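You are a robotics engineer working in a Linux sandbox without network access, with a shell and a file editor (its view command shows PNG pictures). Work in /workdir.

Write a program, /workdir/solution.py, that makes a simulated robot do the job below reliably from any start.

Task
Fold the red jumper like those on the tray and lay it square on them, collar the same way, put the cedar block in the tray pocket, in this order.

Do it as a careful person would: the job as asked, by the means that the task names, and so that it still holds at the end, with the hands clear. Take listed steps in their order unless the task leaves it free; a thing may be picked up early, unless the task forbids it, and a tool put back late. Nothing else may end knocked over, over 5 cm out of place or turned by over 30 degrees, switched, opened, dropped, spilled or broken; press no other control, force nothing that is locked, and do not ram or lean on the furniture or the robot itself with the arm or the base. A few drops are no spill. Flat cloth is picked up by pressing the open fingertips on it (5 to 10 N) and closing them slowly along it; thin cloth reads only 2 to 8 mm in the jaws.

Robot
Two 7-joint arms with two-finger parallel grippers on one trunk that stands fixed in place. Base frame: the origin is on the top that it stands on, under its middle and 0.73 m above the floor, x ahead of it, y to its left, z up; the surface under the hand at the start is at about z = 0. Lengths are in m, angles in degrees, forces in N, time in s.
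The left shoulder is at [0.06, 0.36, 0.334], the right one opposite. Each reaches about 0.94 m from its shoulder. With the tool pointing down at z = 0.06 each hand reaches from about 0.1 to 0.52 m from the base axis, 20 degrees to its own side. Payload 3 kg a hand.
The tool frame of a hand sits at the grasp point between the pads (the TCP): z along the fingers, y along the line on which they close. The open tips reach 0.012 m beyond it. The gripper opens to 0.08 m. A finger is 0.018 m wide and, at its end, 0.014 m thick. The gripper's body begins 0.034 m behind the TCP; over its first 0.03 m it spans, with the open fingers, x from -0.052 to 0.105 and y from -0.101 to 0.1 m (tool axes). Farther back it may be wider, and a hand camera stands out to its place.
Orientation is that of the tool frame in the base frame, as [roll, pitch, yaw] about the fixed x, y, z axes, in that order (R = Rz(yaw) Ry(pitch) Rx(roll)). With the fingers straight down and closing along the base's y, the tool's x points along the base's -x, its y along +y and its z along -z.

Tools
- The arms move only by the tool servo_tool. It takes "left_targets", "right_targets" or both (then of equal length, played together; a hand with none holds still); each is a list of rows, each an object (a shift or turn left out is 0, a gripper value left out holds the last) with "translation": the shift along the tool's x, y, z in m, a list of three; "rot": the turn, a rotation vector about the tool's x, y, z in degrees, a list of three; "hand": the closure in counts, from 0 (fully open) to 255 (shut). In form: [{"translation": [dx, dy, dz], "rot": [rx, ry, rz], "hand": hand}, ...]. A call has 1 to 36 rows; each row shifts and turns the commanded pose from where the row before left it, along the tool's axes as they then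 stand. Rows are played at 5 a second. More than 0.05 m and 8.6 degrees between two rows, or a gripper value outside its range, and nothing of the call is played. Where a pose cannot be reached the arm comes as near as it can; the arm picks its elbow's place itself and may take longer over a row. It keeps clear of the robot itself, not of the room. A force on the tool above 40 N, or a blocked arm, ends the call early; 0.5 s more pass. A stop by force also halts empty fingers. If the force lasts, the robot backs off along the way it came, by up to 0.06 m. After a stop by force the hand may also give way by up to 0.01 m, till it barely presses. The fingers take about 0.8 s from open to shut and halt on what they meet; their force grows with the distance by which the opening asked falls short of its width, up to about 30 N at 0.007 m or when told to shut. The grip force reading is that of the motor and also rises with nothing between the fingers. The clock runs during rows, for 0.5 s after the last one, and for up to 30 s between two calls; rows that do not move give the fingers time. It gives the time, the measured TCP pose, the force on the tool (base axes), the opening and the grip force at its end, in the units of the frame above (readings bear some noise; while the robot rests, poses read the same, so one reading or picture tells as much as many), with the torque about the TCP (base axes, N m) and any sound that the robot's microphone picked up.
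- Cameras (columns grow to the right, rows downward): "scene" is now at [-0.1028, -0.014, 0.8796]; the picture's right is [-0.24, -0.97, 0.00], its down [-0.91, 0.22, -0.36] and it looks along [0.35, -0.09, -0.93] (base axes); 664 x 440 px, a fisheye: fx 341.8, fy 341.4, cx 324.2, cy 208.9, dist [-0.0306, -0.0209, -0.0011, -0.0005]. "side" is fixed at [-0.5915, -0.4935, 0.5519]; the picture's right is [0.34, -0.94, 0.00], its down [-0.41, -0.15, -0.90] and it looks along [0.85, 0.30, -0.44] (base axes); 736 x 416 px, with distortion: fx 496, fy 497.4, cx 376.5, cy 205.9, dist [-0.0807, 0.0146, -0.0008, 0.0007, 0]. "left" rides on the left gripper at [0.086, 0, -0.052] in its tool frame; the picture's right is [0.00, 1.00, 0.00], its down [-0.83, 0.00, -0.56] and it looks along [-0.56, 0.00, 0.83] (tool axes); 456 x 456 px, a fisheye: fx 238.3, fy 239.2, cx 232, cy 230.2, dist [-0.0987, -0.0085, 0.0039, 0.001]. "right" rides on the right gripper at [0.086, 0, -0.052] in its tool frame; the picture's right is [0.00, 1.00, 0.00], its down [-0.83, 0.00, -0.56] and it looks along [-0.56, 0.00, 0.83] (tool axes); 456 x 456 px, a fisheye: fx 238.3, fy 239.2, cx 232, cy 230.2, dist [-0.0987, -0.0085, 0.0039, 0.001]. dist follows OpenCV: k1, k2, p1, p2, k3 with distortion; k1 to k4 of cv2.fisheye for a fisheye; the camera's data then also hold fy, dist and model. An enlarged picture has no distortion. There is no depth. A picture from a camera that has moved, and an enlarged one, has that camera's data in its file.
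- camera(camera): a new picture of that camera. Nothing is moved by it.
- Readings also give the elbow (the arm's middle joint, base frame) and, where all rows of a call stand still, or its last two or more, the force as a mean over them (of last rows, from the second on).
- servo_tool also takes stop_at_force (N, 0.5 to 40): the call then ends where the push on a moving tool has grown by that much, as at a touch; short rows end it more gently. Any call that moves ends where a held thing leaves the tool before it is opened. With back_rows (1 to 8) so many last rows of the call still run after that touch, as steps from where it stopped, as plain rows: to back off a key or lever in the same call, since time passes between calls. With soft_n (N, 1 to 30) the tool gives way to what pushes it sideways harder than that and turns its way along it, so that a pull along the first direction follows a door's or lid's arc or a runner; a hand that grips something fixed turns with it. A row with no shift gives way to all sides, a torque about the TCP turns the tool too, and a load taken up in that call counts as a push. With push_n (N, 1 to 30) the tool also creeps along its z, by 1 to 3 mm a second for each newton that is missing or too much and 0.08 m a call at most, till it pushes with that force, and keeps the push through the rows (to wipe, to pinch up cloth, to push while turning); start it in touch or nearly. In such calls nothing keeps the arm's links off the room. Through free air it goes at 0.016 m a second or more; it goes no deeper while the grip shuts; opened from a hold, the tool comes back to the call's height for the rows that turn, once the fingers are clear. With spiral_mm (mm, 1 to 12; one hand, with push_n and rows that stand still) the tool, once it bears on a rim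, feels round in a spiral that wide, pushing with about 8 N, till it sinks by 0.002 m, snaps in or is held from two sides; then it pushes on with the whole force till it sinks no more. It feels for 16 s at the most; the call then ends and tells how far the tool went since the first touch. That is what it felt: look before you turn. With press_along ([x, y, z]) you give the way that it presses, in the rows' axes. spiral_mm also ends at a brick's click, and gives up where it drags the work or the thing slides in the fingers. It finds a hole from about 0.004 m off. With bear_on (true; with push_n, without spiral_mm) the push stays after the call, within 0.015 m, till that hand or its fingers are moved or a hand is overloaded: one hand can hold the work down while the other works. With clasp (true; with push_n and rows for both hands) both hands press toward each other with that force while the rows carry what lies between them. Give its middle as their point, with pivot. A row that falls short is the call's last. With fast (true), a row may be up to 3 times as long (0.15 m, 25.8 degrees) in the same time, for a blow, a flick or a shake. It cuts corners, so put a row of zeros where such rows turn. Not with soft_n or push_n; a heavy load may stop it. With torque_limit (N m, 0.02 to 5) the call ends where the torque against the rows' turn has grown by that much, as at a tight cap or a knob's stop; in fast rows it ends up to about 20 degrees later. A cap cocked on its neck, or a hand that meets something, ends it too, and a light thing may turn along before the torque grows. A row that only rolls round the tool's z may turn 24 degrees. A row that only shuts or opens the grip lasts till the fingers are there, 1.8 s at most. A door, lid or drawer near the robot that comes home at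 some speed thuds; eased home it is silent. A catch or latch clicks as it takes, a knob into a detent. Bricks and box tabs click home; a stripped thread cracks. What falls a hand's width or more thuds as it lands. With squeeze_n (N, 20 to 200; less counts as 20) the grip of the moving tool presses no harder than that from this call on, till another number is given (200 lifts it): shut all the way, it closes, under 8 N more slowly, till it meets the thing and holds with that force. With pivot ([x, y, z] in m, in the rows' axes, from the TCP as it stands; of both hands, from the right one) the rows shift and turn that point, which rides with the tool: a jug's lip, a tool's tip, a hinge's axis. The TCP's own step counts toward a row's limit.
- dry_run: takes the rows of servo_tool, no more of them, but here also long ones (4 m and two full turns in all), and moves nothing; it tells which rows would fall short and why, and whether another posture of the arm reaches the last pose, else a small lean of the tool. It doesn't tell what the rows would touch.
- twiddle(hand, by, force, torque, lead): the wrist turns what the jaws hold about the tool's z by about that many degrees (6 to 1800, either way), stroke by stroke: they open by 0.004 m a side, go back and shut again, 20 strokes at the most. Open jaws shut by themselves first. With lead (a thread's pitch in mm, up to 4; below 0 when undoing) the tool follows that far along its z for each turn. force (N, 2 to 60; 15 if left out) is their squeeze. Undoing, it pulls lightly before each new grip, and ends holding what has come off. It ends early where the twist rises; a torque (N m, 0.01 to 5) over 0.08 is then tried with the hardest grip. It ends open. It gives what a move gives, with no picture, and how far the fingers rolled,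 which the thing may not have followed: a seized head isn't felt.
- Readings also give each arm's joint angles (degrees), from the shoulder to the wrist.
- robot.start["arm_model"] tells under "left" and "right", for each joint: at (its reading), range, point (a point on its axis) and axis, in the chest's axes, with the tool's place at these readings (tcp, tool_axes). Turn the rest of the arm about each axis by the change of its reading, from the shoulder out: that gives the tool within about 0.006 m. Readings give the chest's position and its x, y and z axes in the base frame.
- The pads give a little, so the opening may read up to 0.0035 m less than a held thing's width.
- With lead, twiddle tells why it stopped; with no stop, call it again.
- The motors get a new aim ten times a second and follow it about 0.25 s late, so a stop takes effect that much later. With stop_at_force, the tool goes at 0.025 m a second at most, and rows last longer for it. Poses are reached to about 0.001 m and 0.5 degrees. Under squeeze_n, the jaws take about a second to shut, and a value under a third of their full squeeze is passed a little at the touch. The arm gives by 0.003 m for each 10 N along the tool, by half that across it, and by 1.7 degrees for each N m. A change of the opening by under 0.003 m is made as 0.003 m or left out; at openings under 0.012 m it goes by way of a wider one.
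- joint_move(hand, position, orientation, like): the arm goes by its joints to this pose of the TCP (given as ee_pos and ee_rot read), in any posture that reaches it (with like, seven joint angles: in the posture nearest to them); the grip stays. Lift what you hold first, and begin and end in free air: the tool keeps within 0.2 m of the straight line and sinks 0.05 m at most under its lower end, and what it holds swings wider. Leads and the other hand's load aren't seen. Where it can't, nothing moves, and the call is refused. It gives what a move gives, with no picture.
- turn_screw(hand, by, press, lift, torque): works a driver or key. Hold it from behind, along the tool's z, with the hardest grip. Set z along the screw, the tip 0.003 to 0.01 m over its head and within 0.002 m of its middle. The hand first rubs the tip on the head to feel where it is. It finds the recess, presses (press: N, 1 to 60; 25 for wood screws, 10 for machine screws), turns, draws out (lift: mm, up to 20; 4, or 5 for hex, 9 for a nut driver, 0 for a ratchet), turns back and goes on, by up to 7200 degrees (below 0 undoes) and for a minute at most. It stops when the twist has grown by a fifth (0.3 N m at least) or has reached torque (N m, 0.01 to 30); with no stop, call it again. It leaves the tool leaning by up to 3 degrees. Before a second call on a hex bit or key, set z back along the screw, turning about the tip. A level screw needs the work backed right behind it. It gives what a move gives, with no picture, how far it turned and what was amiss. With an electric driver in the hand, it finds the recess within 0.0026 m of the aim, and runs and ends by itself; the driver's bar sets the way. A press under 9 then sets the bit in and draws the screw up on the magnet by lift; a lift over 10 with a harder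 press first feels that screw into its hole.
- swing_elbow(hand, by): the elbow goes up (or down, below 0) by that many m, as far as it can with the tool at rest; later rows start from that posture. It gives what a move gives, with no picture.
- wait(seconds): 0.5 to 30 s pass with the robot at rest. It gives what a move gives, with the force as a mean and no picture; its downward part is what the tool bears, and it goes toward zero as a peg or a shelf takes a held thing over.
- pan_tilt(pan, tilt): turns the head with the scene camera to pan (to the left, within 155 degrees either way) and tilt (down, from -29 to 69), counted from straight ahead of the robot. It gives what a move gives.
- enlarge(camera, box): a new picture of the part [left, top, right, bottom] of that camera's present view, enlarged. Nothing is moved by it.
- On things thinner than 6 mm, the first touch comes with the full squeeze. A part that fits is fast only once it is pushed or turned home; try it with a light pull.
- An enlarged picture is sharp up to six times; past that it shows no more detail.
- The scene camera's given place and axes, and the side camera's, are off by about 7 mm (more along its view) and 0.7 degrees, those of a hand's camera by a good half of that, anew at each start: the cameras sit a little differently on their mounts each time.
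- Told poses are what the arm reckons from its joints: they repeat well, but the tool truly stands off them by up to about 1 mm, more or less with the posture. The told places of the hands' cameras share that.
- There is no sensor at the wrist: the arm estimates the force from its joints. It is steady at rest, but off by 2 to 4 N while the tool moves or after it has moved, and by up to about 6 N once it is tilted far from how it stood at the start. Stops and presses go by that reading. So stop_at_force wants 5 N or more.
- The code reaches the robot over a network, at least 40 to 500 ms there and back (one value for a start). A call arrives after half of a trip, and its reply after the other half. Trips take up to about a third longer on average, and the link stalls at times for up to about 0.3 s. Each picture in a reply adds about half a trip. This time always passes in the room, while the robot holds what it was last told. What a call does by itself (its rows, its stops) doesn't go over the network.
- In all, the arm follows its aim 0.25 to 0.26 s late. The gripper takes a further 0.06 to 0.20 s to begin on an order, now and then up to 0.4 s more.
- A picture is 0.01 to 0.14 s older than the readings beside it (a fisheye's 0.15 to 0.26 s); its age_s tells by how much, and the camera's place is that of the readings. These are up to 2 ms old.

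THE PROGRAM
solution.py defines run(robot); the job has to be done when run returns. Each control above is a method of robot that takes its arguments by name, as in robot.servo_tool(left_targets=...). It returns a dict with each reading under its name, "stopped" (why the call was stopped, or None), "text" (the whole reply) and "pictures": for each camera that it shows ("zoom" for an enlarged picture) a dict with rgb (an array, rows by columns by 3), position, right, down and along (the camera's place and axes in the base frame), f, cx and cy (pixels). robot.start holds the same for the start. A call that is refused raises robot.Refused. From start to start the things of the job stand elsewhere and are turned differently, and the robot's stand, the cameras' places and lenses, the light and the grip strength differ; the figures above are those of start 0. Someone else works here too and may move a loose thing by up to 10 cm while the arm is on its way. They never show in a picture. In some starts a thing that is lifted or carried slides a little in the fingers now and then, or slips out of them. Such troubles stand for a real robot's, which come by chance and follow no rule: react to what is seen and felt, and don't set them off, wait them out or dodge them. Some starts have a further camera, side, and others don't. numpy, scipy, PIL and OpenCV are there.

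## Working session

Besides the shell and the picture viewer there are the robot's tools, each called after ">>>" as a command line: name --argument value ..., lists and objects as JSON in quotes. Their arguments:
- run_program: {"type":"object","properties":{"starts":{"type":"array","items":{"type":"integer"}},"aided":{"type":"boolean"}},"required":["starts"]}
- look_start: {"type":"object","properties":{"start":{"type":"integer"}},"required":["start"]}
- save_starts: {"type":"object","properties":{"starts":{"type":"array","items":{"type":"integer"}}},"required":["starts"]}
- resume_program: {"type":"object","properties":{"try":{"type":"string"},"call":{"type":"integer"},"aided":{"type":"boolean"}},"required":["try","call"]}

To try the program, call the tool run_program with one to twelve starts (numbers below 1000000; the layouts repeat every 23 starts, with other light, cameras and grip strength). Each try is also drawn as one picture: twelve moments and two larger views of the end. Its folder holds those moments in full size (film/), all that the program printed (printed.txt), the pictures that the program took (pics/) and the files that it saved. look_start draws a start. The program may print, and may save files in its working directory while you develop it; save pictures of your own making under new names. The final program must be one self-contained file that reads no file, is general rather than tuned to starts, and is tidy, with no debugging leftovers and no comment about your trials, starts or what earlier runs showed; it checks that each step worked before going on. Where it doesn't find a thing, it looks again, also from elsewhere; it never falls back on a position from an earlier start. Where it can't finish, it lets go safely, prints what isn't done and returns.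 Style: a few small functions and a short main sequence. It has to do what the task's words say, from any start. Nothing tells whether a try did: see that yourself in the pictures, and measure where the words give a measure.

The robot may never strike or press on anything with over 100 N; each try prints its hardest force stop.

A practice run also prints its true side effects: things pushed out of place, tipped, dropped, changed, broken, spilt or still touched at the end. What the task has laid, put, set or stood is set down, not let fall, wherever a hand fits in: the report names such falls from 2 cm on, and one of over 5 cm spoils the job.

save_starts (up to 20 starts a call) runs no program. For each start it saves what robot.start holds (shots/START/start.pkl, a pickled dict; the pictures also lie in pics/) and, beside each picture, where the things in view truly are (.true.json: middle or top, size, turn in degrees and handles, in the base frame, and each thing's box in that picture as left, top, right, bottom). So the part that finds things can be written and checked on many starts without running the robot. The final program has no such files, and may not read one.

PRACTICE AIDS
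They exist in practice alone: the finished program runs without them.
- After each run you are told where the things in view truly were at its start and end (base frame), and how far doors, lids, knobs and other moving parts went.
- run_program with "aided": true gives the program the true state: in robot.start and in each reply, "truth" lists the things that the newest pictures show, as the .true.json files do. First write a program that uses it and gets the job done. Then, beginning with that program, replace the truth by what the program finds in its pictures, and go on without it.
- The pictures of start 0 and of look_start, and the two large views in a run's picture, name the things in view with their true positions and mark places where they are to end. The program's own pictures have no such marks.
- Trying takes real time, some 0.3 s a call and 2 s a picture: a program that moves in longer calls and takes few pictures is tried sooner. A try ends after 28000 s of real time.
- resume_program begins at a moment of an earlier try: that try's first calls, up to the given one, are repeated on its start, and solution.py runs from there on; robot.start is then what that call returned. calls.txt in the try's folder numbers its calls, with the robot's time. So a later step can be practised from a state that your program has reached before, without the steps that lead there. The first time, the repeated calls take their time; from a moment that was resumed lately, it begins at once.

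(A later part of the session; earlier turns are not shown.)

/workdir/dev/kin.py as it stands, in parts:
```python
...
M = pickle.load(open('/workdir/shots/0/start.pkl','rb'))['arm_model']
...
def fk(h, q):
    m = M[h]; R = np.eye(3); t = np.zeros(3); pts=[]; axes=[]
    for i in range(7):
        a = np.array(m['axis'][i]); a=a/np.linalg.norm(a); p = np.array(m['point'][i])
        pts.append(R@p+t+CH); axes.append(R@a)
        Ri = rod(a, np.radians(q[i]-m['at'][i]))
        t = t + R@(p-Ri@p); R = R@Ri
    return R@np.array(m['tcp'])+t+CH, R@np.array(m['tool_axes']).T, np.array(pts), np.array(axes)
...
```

View /workdir/runs/008_start8/film.png

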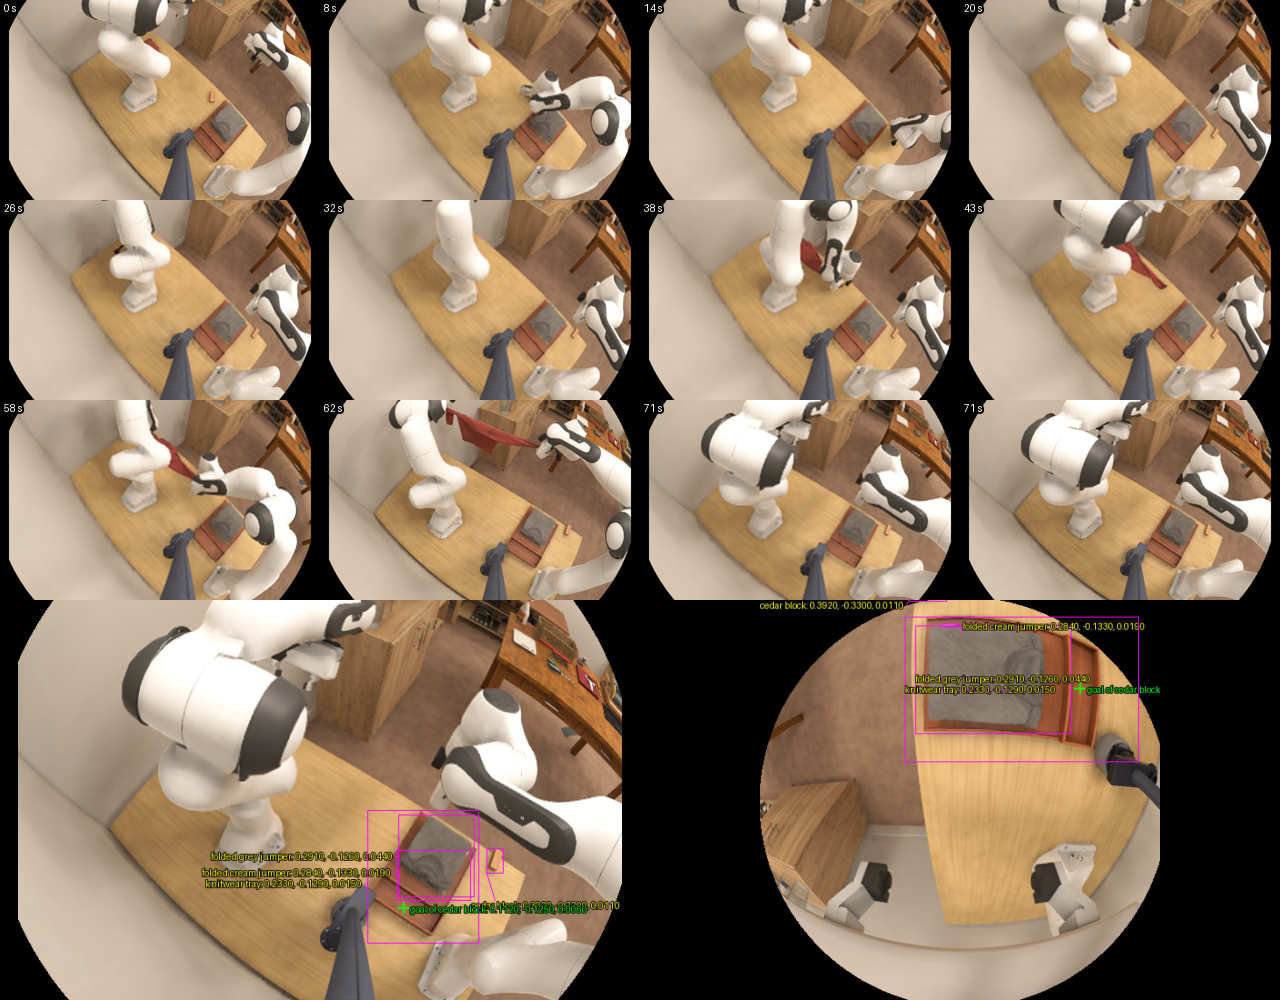

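```bash
cd /workdir && for s in 0 5 30 2 24 50 55 26 61; do echo "== $s"; grep -n -B3 -A2 -E "stopped in|out of reach|leant" runs/008_start$s/log.txt | cut -c1-260 | grep -v "camera real" | head -24; done; grep -h "stopped in" runs/008_start52/calls.txt runs/008_start52/printed.txt | head; cat runs/008_start52/calls.txt | head -14
```

```text
== 0
15-    right [0.4992, -0.7408, 0.0291] aim [-90.   0.   0.] err 0.001 F [-0.6, -1.0, -1.4] w 0.0025 q [-1, 45, -38, 115, 47, 36, 18]
16-[8] servo_tool real 30 sim 24.6  
17-    right [0.4994, -0.7406, 0.0289] aim [-90.   0.   0.] err 0.001 F [-0.7, -1.3, -1.3] w 0.049 q [-1, 45, -38, 115, 47, 36, 18]
18:[9] servo_tool real 21 sim 28.2 stopped in row 14 (right hand): the arm was blocked; the commanded pos ['the right wrist leant on something, up to 47 N', 'hardest press of base, trunk or arm so far: 47 N', 'stops so far: 1', 'stopped in row 14 (right hand):
19-    right [0.5129, -0.5362, 0.3144] aim [  0. -34.  -0.] err 0.135 F [-1.1, -0.7, -1.5] w 0.08 q [34, 6, -54, 114, -3, 84, 9]
20-    T {'own_corners': [[0.468, -0.239, 0.004], [0.486, -0.743, 0.005], [0.525, -0.486, 0.001], [0.525, -0.19, 0.013]], 'neck': [0.541, -0.34, 0.001], 'lies_open': 0.4, 'top_z': 0.038}
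22-cuff right [ 0.48702979 -0.7370383 ] [0.17986813 0.98369073]
23-cuff left [ 0.45842138 -0.11822013] [ 0.22022187 -0.97544981]
24:[11] servo_tool real 13 sim 32.0  ['the right wrist leant on something, up to 8 N', 'hardest press of base, trunk or arm so far: 47 N', 'stops so far: 1']
25-    right [0.4863, -0.7374, 0.0245] aim [-100.    0.    0.] err 0.001 F [-0.1, -1.2, -1.0] w 0.05 q [-2, 44, -38, 118, 48, 35, 27]
26-    left [0.4584, -0.1181, 0.0232] aim [-77.  -3.  12.] err 0.001 F [0.9, 0.9, -1.2] w 0.05 q [48, 44, 4, 99, -10, 48, -19]
27:[12] servo_tool real 45 sim 34.6 stopped in row 7 (right hand): the force on the tool passed its limit  ['hardest press of base, trunk or arm so far: 47 N', 'stops so far: 2, the hardest at 40 N', 'stopped in row 7 (right hand): the force on the tool passed
28-    right [0.4868, -0.7376, 0.012] aim [-100.    0.    0.] err 0.012 F [-1.6, -0.4, 1.2] w 0.009 q [-3, 46, -36, 117, 49, 34, 27]
29-    left [0.457, -0.1163, 0.0141] aim [-77.  -3.  12.] err 0.010 F [-0.1, 0.8, -1.4] w 0.0075 q [48, 45, 4, 99, -11, 47, -18]
--
52-    right [0.5368, -0.2496, 0.0247] aim [-1.  0.  0.] err 0.001 F [-0.4, -0.9, 0.2] w 0.04 q [34, 29, -17, 136, 27, 18, -6]
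53-[22] servo_tool real 87 sim 56.3  ['hardest press of base, trunk or arm so far: 47 N', 'stops so far: 2, the hardest at 40 N']
54-    right [0.5373, -0.2499, 0.0178] aim [-1.  0.  0.] err 0.006 F [-1.1, -2.7, 6.5] w 0.0075 q [34, 30, -16, 136, 28, 17, -6]
55:[23] servo_tool real 121 sim 59.4  ['left hand out of reach, approached as far as the arm can: row 13 (row 13: the arm would meet the other arm; short by 0.021 m and 6.0 degrees)', 'hardest press of base, trunk or arm so far: 47 N', 's
56-    right [0.5167, -0.3279, 0.0968] aim [-46.   0.  25.] err 0.037 F [-1.5, -0.8, -2.3] w 0.0073 q [24, 14, -21, 142, 43, 32, -5]
57-    left [0.4485, -0.1197, 0.2293] aim [-180.   24.    0.] err 0.142 F [0.1, 1.0, -1.7] w 0.08 q [55, 15, -2, 117, -16, 40, -78]
--
65-[28] servo_tool real 65 sim 65.7  ['hardest press of base, trunk or arm so far: 47 N', 'stops so far: 2, the hardest at 40 N']
66-    left [0.5111, -0.1833, 0.0188] aim [-181.    0.    0.] err 0.006 F [-0.5, -2.2, 6.4] w 0.0073 q [43, 53, 9, 86, -11, 41, -125]
== 5
15-    right [0.499, -0.7396, 0.0272] aim [-90.   0.   0.] err 0.003 F [0.4, 0.4, 0.4] w 0.0055 q [98, -46, -140, 115, -50, 37, 81]
16-[8] servo_tool real 26 sim 31.5  
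17-    right [0.499, -0.7395, 0.0272] aim [-90.   0.   0.] err 0.003 F [0.3, -0.2, 0.2] w 0.0482 q [98, -46, -140, 115, -50, 37, 81]
18:[9] servo_tool real 9 sim 36.0 stopped in row 14 (right hand): the arm was blocked; the commanded pos ['the right wrist leant on something, up to 60 N', 'hardest press of base, trunk or arm so far: 48 N', 'stops so far: 1', 'stopped in row 14 (right hand): 
19-    right [0.5011, -0.5364, 0.3135] aim [  0. -34.  -0.] err 0.137 F [2.7, 0.0, -0.5] w 0.08 q [80, -19, -92, 116, -23, 88, 26]
20-    T {'own_corners': [[0.462, -0.251, 0.004], [0.49, -0.753, 0.008], [0.526, -0.485, 0.012], [0.496, -0.196, 0.024]], 'neck': [0.572, -0.341, 0.002], 'lies_open': 0.45, 'top_z': 0.039}
22-cuff right [ 0.49326897 -0.7390069 ] [0.16327635 0.98658037]
23-cuff left [ 0.44934489 -0.14655877] [-0.07558806 -0.99713913]
24:[11] servo_tool real 21 sim 40.4 stopped in row 15 (left hand): the force on the tool passed its limit  ['hardest press of base, trunk or arm so far: 48 N', 'stops so far: 2, the hardest at 40 N', 'stopped in row 15 (left hand): the force on the tool passed
25-    right [0.4933, -0.7393, 0.0244] aim [-99.   0.   0.] err 0.000 F [-1.2, -0.8, 1.1] w 0.05 q [99, -45, -142, 116, -48, 36, 89]
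26-    left [0.4522, -0.1496, 0.0417] aim [-94.   1.  12.] err 0.018 F [1.0, 0.3, 2.3] w 0.05 q [50, 45, 4, 95, -11, 51, -33]
--
49-hem [ 0.3895 -0.063 ] [ 0.3992 -0.478 ] 0.4151133459670989 depth -0.21354215869227294
50-cap [ 0.37206407 -0.10297502] 0.001634734239674724
51:[21] servo_tool real 17 sim 68.1 stopped in row 14 (right hand): the force on the tool passed its limit ['hardest press of base, trunk or arm so far: 48 N', 'stops so far: 3, the hardest at 40 N', 'stopped in row 14 (right hand): the force on the tool passe
52-    right [0.3752, -0.1011, 0.0445] aim [1. 0. 0.] err 0.021 F [0.4, -1.7, 2.6] w 0.0398 q [48, 17, -7, 153, 11, 10, 30]
53-[22] servo_tool real 140 sim 76.3  ['hardest press of base, trunk or arm so far: 48 N', 'stops so far: 3, the hardest at 40 N']
54-    right [0.3754, -0.1007, 0.0443] aim [1. 0. 0.] err 0.021 F [0.1, -0.1, 6.2] w 0.0066 q [49, 17, -7, 153, 11, 10, 30]
55:[23] servo_tool real 53 sim 79.0  ['left hand out of reach, approached as far as the arm can: row 10 (row 10: the arm would meet the other arm; short by 0.008 m and 5.0 degrees)', 'hardest press of base, trunk or arm so far: 48 N', 's
56-    right [0.3572, -0.1684, 0.0932] aim [-44.   0.  25.] err 0.050 F [0.3, 1.3, -0.5] w 0.0064 q [40, 1, -2, 164, 53, 12, 7]
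57-    left [0.3519, -0.0165, 0.2451] aim [-180.   24.    0.] err 0.087 F [-0.5, -1.4, -0.2] w 0.0797 q [58, -8, -4, 143, -14, 39, -66]
== 30
15-    right [0.5002, -0.74, 0.0299] aim [-90.   0.   0.] err 0.000 F [-0.2, 0.9, -0.2] w 0.0032 q [-5, 43, -35, 116, 43, 35, 21]
16-[8] servo_tool real 23 sim 25.7  
17-    right [0.5001, -0.7398, 0.03] aim [-90.   0.   0.] err 0.000 F [0.0, 0.5, -0.1] w 0.0483 q [-5, 43, -35, 116, 43, 35, 21]
18:[9] servo_tool real 5 sim 29.3 stopped in row 14 (right hand): the force on the tool passed its limit ['the right wrist leant on something, up to 47 N', 'hardest press of base, trunk or arm so far: 47 N', 'stops so far: 1, the hardest at 40 N', 'stopped in 
19-    right [0.5122, -0.5389, 0.3096] aim [  0. -34.  -0.] err 0.140 F [0.4, -2.3, -1.7] w 0.0799 q [28, 5, -48, 115, -4, 83, 10]
20-    T {'own_corners': [[0.458, -0.219, 0.005], [0.495, -0.747, 0.006], [0.546, -0.491, 0.001], [0.508, -0.194, 0.008]], 'neck': [0.57, -0.345, 0.002], 'lies_open': 0.45, 'top_z': 0.029}
22-cuff right [ 0.48942282 -0.73008054] [0.15199468 0.98838131]
23-cuff left [ 0.42220588 -0.09785294] [ 0.42558045 -0.90492059]
24:[11] servo_tool real 9 sim 33.0 stopped in row 15 (left hand): the force on the tool passed its limit  ['the right wrist leant on something, up to 25 N', 'hardest press of base, trunk or arm so far: 47 N', 'stops so far: 2, the hardest at 40 N', 'stopped in
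25-    right [0.4887, -0.7302, 0.0414] aim [-99.   0.   0.] err 0.017 F [0.5, -2.1, -1.7] w 0.05 q [-3, 40, -36, 119, 43, 34, 30]
26-    left [0.4223, -0.0981, 0.0439] aim [-65.  -5.  11.] err 0.020 F [0.0, -0.5, 2.7] w 0.05 q [48, 37, 4, 108, -7, 47, -7]
--
52-    right [0.475, -0.3086, 0.025] aim [10.  0.  0.] err 0.001 F [0.9, -0.3, -0.3] w 0.0394 q [29, 23, -16, 149, 32, 11, -26]
53-[22] servo_tool real 262 sim 70.3  ['hardest press of base, trunk or arm so far: 47 N', 'stops so far: 2, the hardest at 40 N']
54-    right [0.4758, -0.3088, 0.017] aim [10.  0.  0.] err 0.007 F [-0.5, -1.1, 5.8] w 0.0081 q [27, 24, -13, 148, 33, 9, -28]
55:[23] servo_tool real 50 sim 73.2  ['left hand out of reach, approached as far as the arm can: row 12 (row 12: the arm would meet the other arm; short by 0.007 m and 2.0 degrees)', 'hardest press of base, trunk or arm so far: 47 N', 's
56-    right [0.4562, -0.381, 0.0937] aim [-35.   0.  25.] err 0.043 F [0.2, -0.6, -1.6] w 0.0046 q [23, 7, -26, 153, 40, 28, -24]
57-    left [0.4228, -0.1737, 0.2319] aim [-180.   24.    0.] err 0.182 F [-2.2, 2.3, -2.8] w 0.0799 q [57, 20, 1, 109, -16, 45, -71]
== 2
3-    right [0.2691, 0.0598, 0.328] aim [ 90.  -0. -34.] err 0.001 F [1.2, 1.6, -0.6] w 0.08 q [49, 7, 21, 109, -14, 97, -17]
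6:[4] servo_tool real 5 sim 7.7 stopped in row 11 (right hand): the force on the tool passed its limit ['stops so far: 1, the hardest at 40 N', 'stopped in row 11 (right hand): the force on the tool passed its limit at 40 N (the readings are from after the sto
7-    right [0.4089, 0.1787, 0.0339] aim [61.  0.  0.] err 0.018 F [1.4, 1.1, -1.0] w 0.08 q [46, 43, 11, 104, -13, 35, 4]
8-[5] servo_tool real 3 sim 9.2  ['stops so far: 1, the hardest at 40 N']
--
61-hem [0.4315 0.373 ] [0.4048 0.612 ] 0.24048677718327893 depth -0.2367223706290393
62-cap [0.27241472 0.30717401] -0.1454100737239455
63:[27] servo_tool real 4 sim 81.4  ["left hand out of reach, approached as far as the arm can: row 7 (row 7: the arm would meet the robot's body; short by 0.041 m and 5.0 degrees)", 'stops so far: 1, the hardest at 40 N']
64-    left [0.292, 0.3378, 0.1574] aim [6. 0. 0.] err 0.138 F [0.4, -1.1, -1.5] w 0.04 q [-46, -63, 69, 174, 60, 73, -33]
65:[28] servo_tool real 3 sim 82.5  ["left hand out of reach, approached as far as the arm can: row 2 (row 2: the arm would meet the robot's body; short by 0.0 m and 0.0 degrees)", 'stops so far: 1, the hardest at 40 N']
66-    left [0.2912, 0.3372, 0.1543] aim [6. 0. 0.] err 0.135 F [0.2, -1.0, -0.7] w 0.04 q [-46, -64, 71, 174, 62, 74, -34]
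67:[29] servo_tool real 5 sim 85.0  ["left hand out of reach, approached as far as the arm can: row 1 (row 1: the arm would meet the robot's body; short by 0.01 m and 1.0 degrees)", 'stops so far: 1, the hardest at 40 N']
68-    left [0.2913, 0.3373, 0.1543] aim [ 51.   0. -25.] err 0.104 F [0.2, -1.0, -0.8] w 0.04 q [-47, -64, 71, 174, 62, 74, -34]
69-    right [0.3297, -0.0192, 0.2997] aim [180.  24.  -0.] err 0.421 F [0.8, 1.1, -1.2] w 0.0798 q [10, -23, 40, 142, 17, 57, -52]
--
74-corner [0.426 0.372] was [0.4315 0.373 ]
75:[33] servo_tool real 4 sim 88.3  ['right hand out of reach, approached as far as the arm can: row 7 (row 7: the arm would meet the other arm; short by 0.014 m and 3.0 degrees)', 'stops so far: 1, the hardest at 40 N']
76-    right [0.3631, 0.1413, 0.2028] aim [186.   0.   0.] err 0.306 F [0.9, 0.9, -0.3] w 0.0398 q [16, 22, 45, 118, -20, 49, -56]
77-[34] servo_tool real 5 sim 91.6  ['stops so far: 1, the hardest at 40 N']
== 24
15-    right [0.5018, -0.7422, 0.0308] aim [90.  0.  0.] err 0.003 F [-0.3, 0.8, 0.5] w 0.0031 q [-26, 36, -14, 117, 18, 28, -144]
16-[8] servo_tool real 33 sim 31.6  
17-    right [0.5017, -0.7419, 0.0307] aim [90.  0.  0.] err 0.003 F [-0.3, 0.3, 0.3] w 0.0482 q [-26, 36, -14, 118, 18, 28, -143]
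18:[9] servo_tool real 18 sim 35.3 stopped in row 14 (right hand): the arm was blocked (hand on something ['the right wrist leant on something, up to 32 N', 'stops so far: 1', 'stopped in row 14 (right hand): the arm was blocked (hand on something outside); th
19-    right [0.5099, -0.5373, 0.3115] aim [  0. -34.  -0.] err 0.138 F [1.6, 0.9, 0.9] w 0.0799 q [3, 4, -22, 115, -6, 84, -45]
20-    T {'own_corners': [[0.507, -0.266, 0.007], [0.52, -0.754, 0.029], [0.456, -0.512, 0.012], [0.524, -0.238, 0.002]], 'neck': [0.523, -0.362, 0.028], 'lies_open': 0.45, 'top_z': 0.036}
22-cuff right [ 0.50214151 -0.76021698] [-0.21016232  0.97766651]
23-cuff left [ 0.42533333 -0.15603756] [ 0.55847073 -0.82952423]
24:[11] servo_tool real 18 sim 41.0  ['the right wrist leant on something, up to 8 N', 'stops so far: 1']
25-    right [0.5022, -0.7602, 0.0232] aim [-78.   0.   0.] err 0.001 F [0.0, -0.3, 1.6] w 0.05 q [-17, 42, -24, 113, 31, 32, 15]
26-    left [0.4252, -0.1556, 0.0233] aim [-56.  -7.  10.] err 0.001 F [-0.5, 0.2, 1.6] w 0.05 q [49, 46, 7, 95, -7, 51, 2]
--
49-hem [ 0.3892 -0.244 ] [ 0.4032 -0.482 ] 0.2384114091229698 depth -0.20766455842830883
50-cap [ 0.23620783 -0.2041209 ] -0.13038637754049795
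51:[21] servo_tool real 8 sim 73.0  ['right hand out of reach, approached as far as the arm can: row 9 (row 9: joint 2, 4 at its end (1 is at the shoulder); short by 0.038 m and 3.0 degrees)', 'stops so far: 1']
52-    right [0.2664, -0.2493, 0.1389] aim [3. 0. 0.] err 0.127 F [-1.2, 0.0, 0.7] w 0.04 q [-31, -98, 86, 174, 84, 105, -28]
53-[22] servo_tool real 4 sim 75.7  ['stops so far: 1']
54-    right [0.2666, -0.2492, 0.1339] aim [3. 0. 0.] err 0.123 F [-0.6, 1.3, 1.4] w 0.0 q [-31, -97, 88, 174, 85, 104, -28]
55:[23] servo_tool real 3 sim 76.8  ['right hand out of reach, approached as far as the arm can: row 1 (row 1: joint 2, 4 at its end (1 is at the shoulder); short by 0.01 m and 1.0 degrees)', 'stops so far: 1']
56-    right [0.2665, -0.2491, 0.1339] aim [-42.   0.  25.] err 0.092 F [0.0, 1.2, 0.9] w 0.0 q [-31, -98, 88, 174, 86, 105, -28]
57-    left [0.3292, 0.0197, 0.2996] aim [-180.   24.    0.] err 0.295 F [-1.2, 0.4, -1.6] w 0.0799 q [51, -17, 0, 143, 0, 55, -38]
--
62-corner [ 0.388 -0.242] was [ 0.3892 -0.244 ]
63:[27] servo_tool real 6 sim 82.7  ['left hand out of reach, approached as far as the arm can: row 8 (row 8: the arm would meet the other arm; short by 0.018 m and 4.0 degrees)', 'stops so far: 1']
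== 50
15-    right [0.4968, -0.7394, 0.0298] aim [-90.   0.   0.] err 0.003 F [-2.6, 2.7, -2.2] w 0.0026 q [2, 47, -42, 115, 52, 39, 17]
16-[8] servo_tool real 25 sim 29.0  
17-    right [0.4971, -0.7392, 0.0299] aim [-90.   0.   0.] err 0.003 F [-2.0, 2.7, -1.6] w 0.0482 q [2, 47, -42, 115, 52, 38, 16]
18:[9] servo_tool real 13 sim 33.3 stopped in row 14 (right hand): the arm was blocked; the commanded pos ['the right wrist leant on something, up to 35 N', 'hardest press of base, trunk or arm so far: 35 N', 'stops so far: 1', 'stopped in row 14 (right hand):
19-    right [0.4996, -0.5354, 0.3144] aim [  0. -34.  -0.] err 0.136 F [0.2, 1.3, -1.5] w 0.08 q [48, 4, -68, 117, -4, 83, 9]
20-    T {'own_corners': [[0.473, -0.257, 0.003], [0.48, -0.733, 0.018], [0.543, -0.472, 0.001], [0.495, -0.179, 0.011]], 'neck': [0.535, -0.331, 0.002], 'lies_open': 0.43, 'top_z': 0.036}
--
49-hem [ 0.4015 -0.225 ] [ 0.40266667 -0.457     ] 0.23200293341057387 depth -0.21790457239743713
50-cap [ 0.21600947 -0.17393359] -0.16523138782328156
51:[21] servo_tool real 4 sim 64.1  ['right hand out of reach, approached as far as the arm can: row 9 (row 9: joint 2, 4 at its end (1 is at the shoulder); short by 0.045 m and 4.0 degrees)', 'hardest press of base, trunk or arm so far
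52-    right [0.2523, -0.2274, 0.1425] aim [0. 0. 0.] err 0.135 F [-2.5, -0.7, 0.2] w 0.0398 q [154, 99, -94, 174, 84, 106, -20]
53:[22] servo_tool real 3 sim 66.0  ['right hand out of reach, approached as far as the arm can: row 5 (row 5: joint 2, 4 at its end (1 is at the shoulder); short by 0.0 m and 0.0 degrees)', 'hardest press of base, trunk or arm so far: 
54-    right [0.2512, -0.2268, 0.1383] aim [0. 0. 0.] err 0.131 F [-1.6, 3.1, -0.3] w 0.0238 q [155, 98, -94, 174, 85, 106, -20]
55:[23] servo_tool real 3 sim 66.9  ['right hand out of reach, approached as far as the arm can: row 1 (row 1: joint 2, 4 at its end (1 is at the shoulder); short by 0.011 m and 1.0 degrees)', 'hardest press of base, trunk or arm so far
56-    right [0.2513, -0.2268, 0.1383] aim [-45.   0.  25.] err 0.091 F [-1.6, 3.2, -0.3] w 0.0238 q [155, 98, -94, 174, 85, 106, -20]
57-    left [0.3301, 0.0198, 0.2995] aim [-180.   24.    0.] err 0.280 F [-0.1, -1.4, -1.5] w 0.08 q [54, -17, -2, 142, -1, 55, -38]
--
62-corner [ 0.396 -0.218] was [ 0.4015 -0.225 ]
63:[27] servo_tool real 5 sim 71.8  ['left hand out of reach, approached as far as the arm can: row 8 (row 8: joint 1 at its end (1 is at the shoulder); short by 0.006 m and 2.0 degrees)', 'hardest press of base, trunk or arm so far: 35
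64-    left [0.3592, -0.1117, 0.1744] aim [-180.    0.    0.] err 0.194 F [0.4, 1.1, -1.2] w 0.05 q [164, -77, -90, 119, -79, 84, -35]
65-[28] servo_tool real 4 sim 75.1  ['hardest press of base, trunk or arm so far: 35 N', 'stops so far: 1']
66-    left [0.3606, -0.1113, 0.1617] aim [-180.    0.    0.] err 0.185 F [0.5, -0.3, -1.0] w 0.0 q [164, -78, -91, 119, -80, 83, -35]
68:[30] servo_tool real 4 sim 76.3  ['left hand out of reach, approached as far as the arm can: row 1 (row 1: joint 1 at its end (1 is at the shoulder); short by 0.007 m and 0.0 degrees)', 'right hand out of reach, approached as far as 
69-    left [0.3606, -0.1113, 0.1617] aim [-90.   0. -20.] err 0.389 F [0.4, 0.1, -0.7] w 0.0 q [164, -77, -92, 119, -79, 82, -35]
== 55
15-    right [0.5004, -0.7417, 0.0307] aim [-90.   0.   0.] err 0.002 F [-0.9, 2.1, 1.0] w 0.0024 q [-1, 45, -38, 115, 47, 37, 19]
16-[8] servo_tool real 29 sim 25.9  
17-    right [0.5005, -0.7416, 0.0309] aim [-90.   0.   0.] err 0.002 F [-0.8, 1.6, 0.7] w 0.0484 q [-1, 45, -38, 115, 47, 37, 19]
18:[9] servo_tool real 8 sim 29.4 stopped in row 15 (right hand): the arm was blocked (hand on something ['the right wrist leant on something, up to 37 N', 'hardest press of base, trunk or arm so far: 35 N', 'stops so far: 1', 'stopped in row 15 (right hand): 
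19-    right [0.5095, -0.5351, 0.3162] aim [  0. -34.  -0.] err 0.133 F [1.1, -0.4, 0.7] w 0.0801 q [36, 6, -56, 114, -3, 84, 8]
20-    T {'own_corners': [[0.451, -0.258, 0.005], [0.483, -0.737, 0.011], [0.547, -0.473, 0.001], [0.507, -0.178, 0.009]], 'neck': [0.534, -0.327, 0.002], 'lies_open': 0.44, 'top_z': 0.044}
22-cuff right [ 0.49330594 -0.73543379] [0.14302636 0.98971888]
23-cuff left [ 0.45425532 -0.11849362] [ 0.11308178 -0.99358568]
24:[11] servo_tool real 19 sim 33.6  ['the right wrist leant on something, up to 25 N', 'hardest press of base, trunk or arm so far: 35 N', 'stops so far: 1']
25-    right [0.4927, -0.7348, 0.0229] aim [-98.   0.   0.] err 0.001 F [-1.4, 2.3, 1.7] w 0.0499 q [-1, 45, -38, 117, 48, 36, 26]
26-    left [0.4534, -0.1183, 0.0237] aim [-84.  -1.  12.] err 0.001 F [0.7, -1.8, 0.2] w 0.0499 q [48, 44, 4, 100, -12, 47, -23]
--
52-    right [0.2451, -0.1863, 0.0235] aim [3. 0. 0.] err 0.002 F [-3.7, -0.6, -0.4] w 0.0398 q [152, 64, -67, 168, 107, 60, -19]
53-[22] servo_tool real 75 sim 61.2  ['hardest press of base, trunk or arm so far: 35 N', 'stops so far: 1']
54-    right [0.2457, -0.187, 0.0159] aim [3. 0. 0.] err 0.008 F [-2.0, -2.2, 5.8] w 0.0031 q [151, 64, -65, 168, 109, 59, -19]
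55:[23] servo_tool real 164 sim 66.8  ["right hand out of reach, approached as far as the arm can: row 10 (row 10: the arm would meet the robot's body; short by 0.004 m and 2.0 degrees)", 'hardest press of base, trunk or arm so far: 35 N'
56-    right [0.2337, -0.2395, 0.0898] aim [-42.   0.  25.] err 0.062 F [1.3, -0.3, -1.9] w 0.0029 q [-56, 15, 92, 164, 148, -13, -100]
57-    left [0.3595, -0.0848, 0.2467] aim [-180.   24.    0.] err 0.160 F [1.4, 0.3, -0.4] w 0.0799 q [58, 2, 0, 131, -13, 42, -61]
--
62-corner [ 0.404 -0.202] was [ 0.4088 -0.224 ]
63:[27] servo_tool real 40 sim 69.2  ['left hand out of reach, approached as far as the arm can: row 3 (row 3: the arm would meet the other arm; short by 0.018 m and 4.0 degrees)', 'hardest press of base, trunk or arm so far: 35 N', 'sto
64-    left [0.3654, -0.1074, 0.2146] aim [-177.    0.    0.] err 0.221 F [1.1, -0.2, 1.3] w 0.0497 q [57, 9, 1, 127, -12, 40, -70]
65:[28] servo_tool real 20 sim 70.1  ["left hand out of reach, approached as far as the arm can: row 1 (row 1: the arm would meet the robot's body; short by 0.0 m and 0.0 degrees)", 'hardest press of base, trunk or arm so far: 35 N', 'st
66-    left [0.3657, -0.1074, 0.2132] aim [-177.    0.    0.] err 0.220 F [1.3, -0.4, 1.0] w 0.0497 q [57, 9, 1, 127, -12, 40, -70]
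== 26
61-hem [0.3575 0.379 ] [0.31233333 0.611     ] 0.2363557229638789 depth -0.20642120580504475
62-cap [0.18082255 0.29384621] -0.16969407875360215
63:[27] servo_tool real 4 sim 71.7  ["left hand out of reach, approached as far as the arm can: row 6 (row 6: the arm would meet the robot's body; short by 0.028 m and 3.0 degrees)"]
64-    left [0.2542, 0.35, 0.2073] aim [11.  0.  0.] err 0.205 F [0.1, -1.3, 0.5] w 0.0401 q [-44, -73, 57, 174, 46, 89, -32]
65:[28] servo_tool real 2 sim 72.5  ["left hand out of reach, approached as far as the arm can: row 1 (row 1: the arm would meet the robot's body; short by 0.0 m and 0.0 degrees)"]
66-    left [0.2542, 0.35, 0.2073] aim [11.  0.  0.] err 0.205 F [-0.2, -1.1, 0.4] w 0.0401 q [-44, -73, 57, 174, 46, 89, -32]
67:[29] servo_tool real 4 sim 74.5  ["left hand out of reach, approached as far as the arm can: row 1 (row 1: the arm would meet the robot's body; short by 0.01 m and 1.0 degrees)"]
68-    left [0.2541, 0.3504, 0.2073] aim [ 56.   0. -25.] err 0.152 F [0.1, -1.1, 0.2] w 0.0401 q [-44, -73, 57, 174, 46, 89, -32]
69-    right [0.3296, -0.0204, 0.2999] aim [180.  24.  -0.] err 0.418 F [0.4, -0.7, 1.2] w 0.0799 q [24, -19, 26, 142, 10, 56, -47]
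--
74-corner [0.364 0.386] was [0.3575 0.379 ]
75:[33] servo_tool real 4 sim 77.5  ['right hand out of reach, approached as far as the arm can: row 8 (row 8: the arm would meet the other arm; short by 0.031 m and 6.0 degrees)']
76-    right [0.339, 0.1486, 0.2032] aim [191.   0.   0.] err 0.307 F [0.0, -1.3, 0.2] w 0.0296 q [30, 17, 32, 120, -12, 46, -61]
77-[34] servo_tool real 3 sim 79.9  
78-    right [0.3384, 0.1476, 0.1932] aim [191.   0.   0.] err 0.302 F [-1.3, -1.5, 0.9] w 0.0 q [31, 18, 31, 120, -13, 45, -61]
80:[36] servo_tool real 1 sim 81.0  ["left hand out of reach, approached as far as the arm can: row 1 (row 1: the arm would meet the robot's body; short by 0.005 m and 2.0 degrees)"]
81-    left [0.2539, 0.3502, 0.2073] aim [ 90.   0. -25.] err 0.450 F [0.1, -1.5, 0.0] w 0.0401 q [-44, -73, 57, 174, 46, 89, -32]
82-    right [0.3388, 0.1521, 0.1913] aim [90.  0. 20.] err 0.379 F [-1.5, -1.5, 0.3] w 0.0 q [31, 19, 31, 120, -14, 45, -60]
83-    T {'own_corners': [[0.201, 0.751, 0.005], [0.218, 0.105, 0.013], [0.176, 0.343, 0.001], [0.221, 0.638, 0.018]], 'neck': [0.152, 0.495, 0.002], 'lies_open': 0.51, 'top_z': 0.046}
86:[39] servo_tool real 3 sim 82.2  ["left hand out of reach, approached as far as the arm can: row 1 (row 1: the arm would meet the robot's body; short by 0.011 m and 3.0 degrees)"]
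87-    left [0.2538, 0.3502, 0.2073] aim [ 90. -22. -25.] err 0.207 F [0.5, -1.6, -0.1] w 0.0401 q [-44, -73, 57, 174, 46, 89, -32]
88-    right [0.3453, 0.1537, 0.1938] aim [ 90. -22.  20.] err 0.218 F [-1.2, -1.9, 1.2] w 0.0 q [31, 19, 31, 119, -13, 45, -60]
89-    T {'own_corners': [[0.201, 0.751, 0.005], [0.218, 0.105, 0.013], [0.176, 0.343, 0.001], [0.221, 0.638, 0.018]], 'neck': [0.152, 0.495, 0.002], 'lies_open': 0.51, 'top_z': 0.046}
92:[42] servo_tool real 2 sim 83.4  ["left hand out of reach, approached as far as the arm can: row 1 (row 1: the arm would meet the robot's body; short by 0.006 m and 2.0 degrees)"]
== 61
61-hem [0.4095 0.369 ] [0.3962 0.599 ] 0.2303842225500697 depth -0.22406091627458272
62-cap [0.22013119 0.30515344] -0.17273882542533192
63:[27] servo_tool real 5 sim 84.6  ["left hand out of reach, approached as far as the arm can: row 6 (row 6: the arm would meet the robot's body; short by 0.01 m and 1.0 degrees)"]
64-    left [0.2695, 0.3522, 0.1924] aim [3. 0. 0.] err 0.182 F [0.4, 0.2, 0.7] w 0.04 q [-45, -68, 59, 174, 49, 82, -35]
65:[28] servo_tool real 2 sim 85.8  ["left hand out of reach, approached as far as the arm can: row 2 (row 2: the arm would meet the robot's body; short by 0.0 m and 0.0 degrees)"]
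66-    left [0.2691, 0.3516, 0.191] aim [3. 0. 0.] err 0.180 F [0.5, 0.5, 0.3] w 0.04 q [-46, -69, 61, 174, 50, 83, -36]
67:[29] servo_tool real 4 sim 87.3  ["left hand out of reach, approached as far as the arm can: row 1 (row 1: the arm would meet the robot's body; short by 0.01 m and 1.0 degrees)"]
68-    left [0.269, 0.3516, 0.191] aim [ 48.   0. -25.] err 0.130 F [0.4, 0.4, 0.4] w 0.04 q [-46, -69, 61, 174, 50, 83, -36]
69-    right [0.3307, -0.0201, 0.2991] aim [180.  24.  -0.] err 0.413 F [-1.6, -0.8, 2.2] w 0.08 q [63, -18, -11, 143, -4, 54, -35]
--
74-corner [0.41  0.376] was [0.4095 0.369 ]
75:[33] servo_tool real 5 sim 92.2  ['right hand out of reach, approached as far as the arm can: row 8 (row 8: the arm would meet the other arm; short by 0.034 m and 7.0 degrees)']
76-    right [0.358, 0.155, 0.1958] aim [183.   0.   0.] err 0.293 F [-2.3, -0.9, 1.1] w 0.05 q [28, 21, 34, 116, -16, 47, -60]
77-[34] servo_tool real 4 sim 94.9  
1 3.9 s servo_tool
2 4.3 s camera
3 5.0 s camera
4 8.2 s servo_tool
5 9.8 s servo_tool
6 11.7 s servo_tool
7 17.4 s servo_tool
8 19.4 s servo_tool
9 24.1 s servo_tool
10 27.0 s servo_tool
11 30.8 s servo_tool
12 36.9 s servo_tool
13 42.7 s servo_tool
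14 44.2 s servo_tool
```

```bash
cd /workdir && cat > tmp/a.py <<'E'
import sys; sys.path.insert(0,'dev')
from kin import *
np.set_printoptions(precision=3,suppress=True)
m=M['left']; print(m['range']); print(m['at'])
for q4 in (20,30,40,50,60,140,150,155,160,165,170,174):
    q=[0,20,0,q4,0,30,0]
    x,R,pts,ax=fk('left',q)
    # wrist centre: intersection of axes 5 and 6
    A=np.stack([ax[4],-ax[5]],1); t=np.linalg.lstsq(A,pts[5]-pts[4],rcond=None)[0]; w=pts[4]+ax[4]*t[0]
    print(q4, round(np.linalg.norm(w-[0.06,0.36,0.334]),3), R.T@(w-x), x)
E
python3 tmp/a.py; python3 - <<'E'
import pickle
s=pickle.load(open('/workdir/shots/8/start.pkl','rb'))
print(s['text'][:1500]); print(s.keys())
E
```

```text
[[-164.0, 164.0], [-99.0, 99.0], [-164.0, 164.0], [6.0, 174.0], [-164.0, 164.0], [-33.0, 179.0], [-209.0, 119.0]]
[40.33, 24.03, 4.22, 88.93, -1.88, 67.11, 44.92]
20 0.718 [ 0.088  0.    -0.207] [0.594 0.36  1.104]
30 0.719 [ 0.088  0.    -0.207] [0.675 0.36  1.036]
40 0.715 [ 0.088  0.    -0.207] [0.744 0.36  0.954]
50 0.705 [ 0.088  0.    -0.207] [0.797 0.36  0.863]
60 0.69 [ 0.088  0.    -0.207] [0.834 0.36  0.763]
140 0.4 [ 0.088  0.    -0.207] [0.505 0.36  0.051]
150 0.347 [ 0.088  0.    -0.207] [0.405 0.36  0.014]
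155 0.32 [ 0.088  0.    -0.207] [0.354 0.36  0.003]
160 0.292 [ 0.088  0.    -0.207] [ 0.301  0.36  -0.005]
165 0.264 [ 0.088  0.    -0.207] [ 0.248  0.36  -0.007]
170 0.235 [ 0.088  0.    -0.207] [ 0.195  0.36  -0.005]
174 0.212 [ 0.088  0.    -0.207] [0.152 0.36  0.   ]
time: 0.0
left_ee_pos: [0.4261, 0.537, 0.2985]
left_ee_rot: [179.9, 0.0, 179.8]
left_force: [0.0, 0.0, 0.0]
left_wrist_torque: [0.0, 0.0, 0.0]
left_gripper_width: 0.08
left_grasp_force: 0.2
left_joint angles: [-27.5, -22.3, 1.7, 147.2, 0.7, 55.0, -26.6]
left_elbow: [0.0221, 0.338, 0.658]
right_ee_pos: [0.6066, 0.0265, 0.2586]
right_ee_rot: [-180.0, 0.0, 180.0]
right_force: [0.0, 0.0, 0.0]
right_wrist_torque: [0.0, 0.0, 0.0]
right_gripper_width: 0.08
right_grasp_force: 0.1
right_joint angles: [30.7, 25.0, 5.3, 95.1, -2.6, 60.1, 36.9]
right_elbow: [0.235, -0.247, 0.5859]
chest position: [-0.0001, -0.0001, 0.3341]
chest axes: [[1.0, -0.0002, 0.0], [0.0002, 1.0, 0.0], [0.0, 0.0, 1.0]]
head pan, tilt: [48.5, 68.8]
dict_keys(['stopped', 'text', 'time', 'left_ee_pos', 'left_ee_rot', 'left_force', 'left_wrist_torque', 'left_gripper_width', 'left_grasp_force', 'left_joint angles', 'left_elbow', 'right_ee_pos', 'right_ee_rot', 'right_force', 'right_wrist_torque', 'right_gripper_width', 'right_grasp_force', 'right_joint angles', 'right_elbow', 'chest position', 'chest axes', 'head pan, tilt', 'pictures', 'arm_model'])
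```

```bash
cd /workdir && grep -h "servo_tool" runs/004_start0/printed.txt | head -12; echo; grep -h "servo_tool" runs/005_start0/printed.txt runs/005_start0/log.txt 2>/dev/null| cut -c1-60 | head -12; echo; grep -h servo_tool runs/008_start55/log.txt | cut -c1-40; uptime
```

```text
[1] servo_tool real 2.4s sim 2.5 stopped=None pics=[]
[4] servo_tool real 2.5s sim 5.4 stopped=None pics=[]
[7] servo_tool real 2.6s sim 8.3 stopped=None pics=[]
[8] servo_tool real 2.1s sim 10.7 stopped=None pics=[]
[10] servo_tool real 16.7s sim 13.4 stopped=stopped in row 2 (right hand): the force on the tool changed by as much as was asked; the commanded pose now lies on the row's line, as far along as the tool got pics=[]
[12] servo_tool real 38.8s sim 17.3 stopped=None pics=[]
[15] servo_tool real 22.6s sim 19.0 stopped=None pics=[]
[17] servo_tool real 25.5s sim 21.3 stopped=None pics=[]
[19] servo_tool real 15.3s sim 23.1 stopped=None pics=[]

[1] servo_tool real 7.8s sim 3.6 stopped=None pics=[]
[2] servo_tool real 16.2s sim 5.0 stopped=stopped in row 1 (
[3] servo_tool real 60.3s sim 8.2 stopped=None pics=[]
[4] servo_tool real 121.4s sim 14.3 stopped=None pics=[]
[9] servo_tool real 22.8s sim 18.4 stopped=None pics=[]
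[11] servo_tool real 14.7s sim 20.1 stopped=None pics=[]
[13] servo_tool real 45.4s sim 24.1 stopped=None pics=[]

[1] servo_tool real 7 sim 3.9  
[4] servo_tool real 13 sim 7.4  
[5] servo_tool real 80 sim 10.3  
[6] servo_tool real 175 sim 18.4  
[7] servo_tool real 157 sim 24.6  
[8] servo_tool real 29 sim 25.9  
[9] servo_tool real 8 sim 29.4 stopped i
[11] servo_tool real 19 sim 33.6  ['the 
[12] servo_tool real 99 sim 37.9  ['hard
[13] servo_tool real 79 sim 41.2  ['hard
[17] servo_tool real 88 sim 47.8  ['hard
[18] servo_tool real 32 sim 49.3  ['hard
[19] servo_tool real 23 sim 53.9  ['hard
[21] servo_tool real 12 sim 57.8  ['hard
[22] servo_tool real 75 sim 61.2  ['hard
[23] servo_tool real 164 sim 66.8  ["rig
[27] servo_tool real 40 sim 69.2  ['left
[28] servo_tool real 20 sim 70.1  ["left
[30] servo_tool real 20 sim 71.3  ['left
[33] servo_tool real 35 sim 74.2  ['righ
[36] servo_tool real 21 sim 76.2  ['righ
[39] servo_tool real 14 sim 78.1  ['hard
[40] servo_tool real 7 sim 79.3  ['right
[41] servo_tool real 2 sim 80.7  ['right
 14:07:47 up  1:43,  0 users,  load average: 0.00, 0.00, 0.00
```

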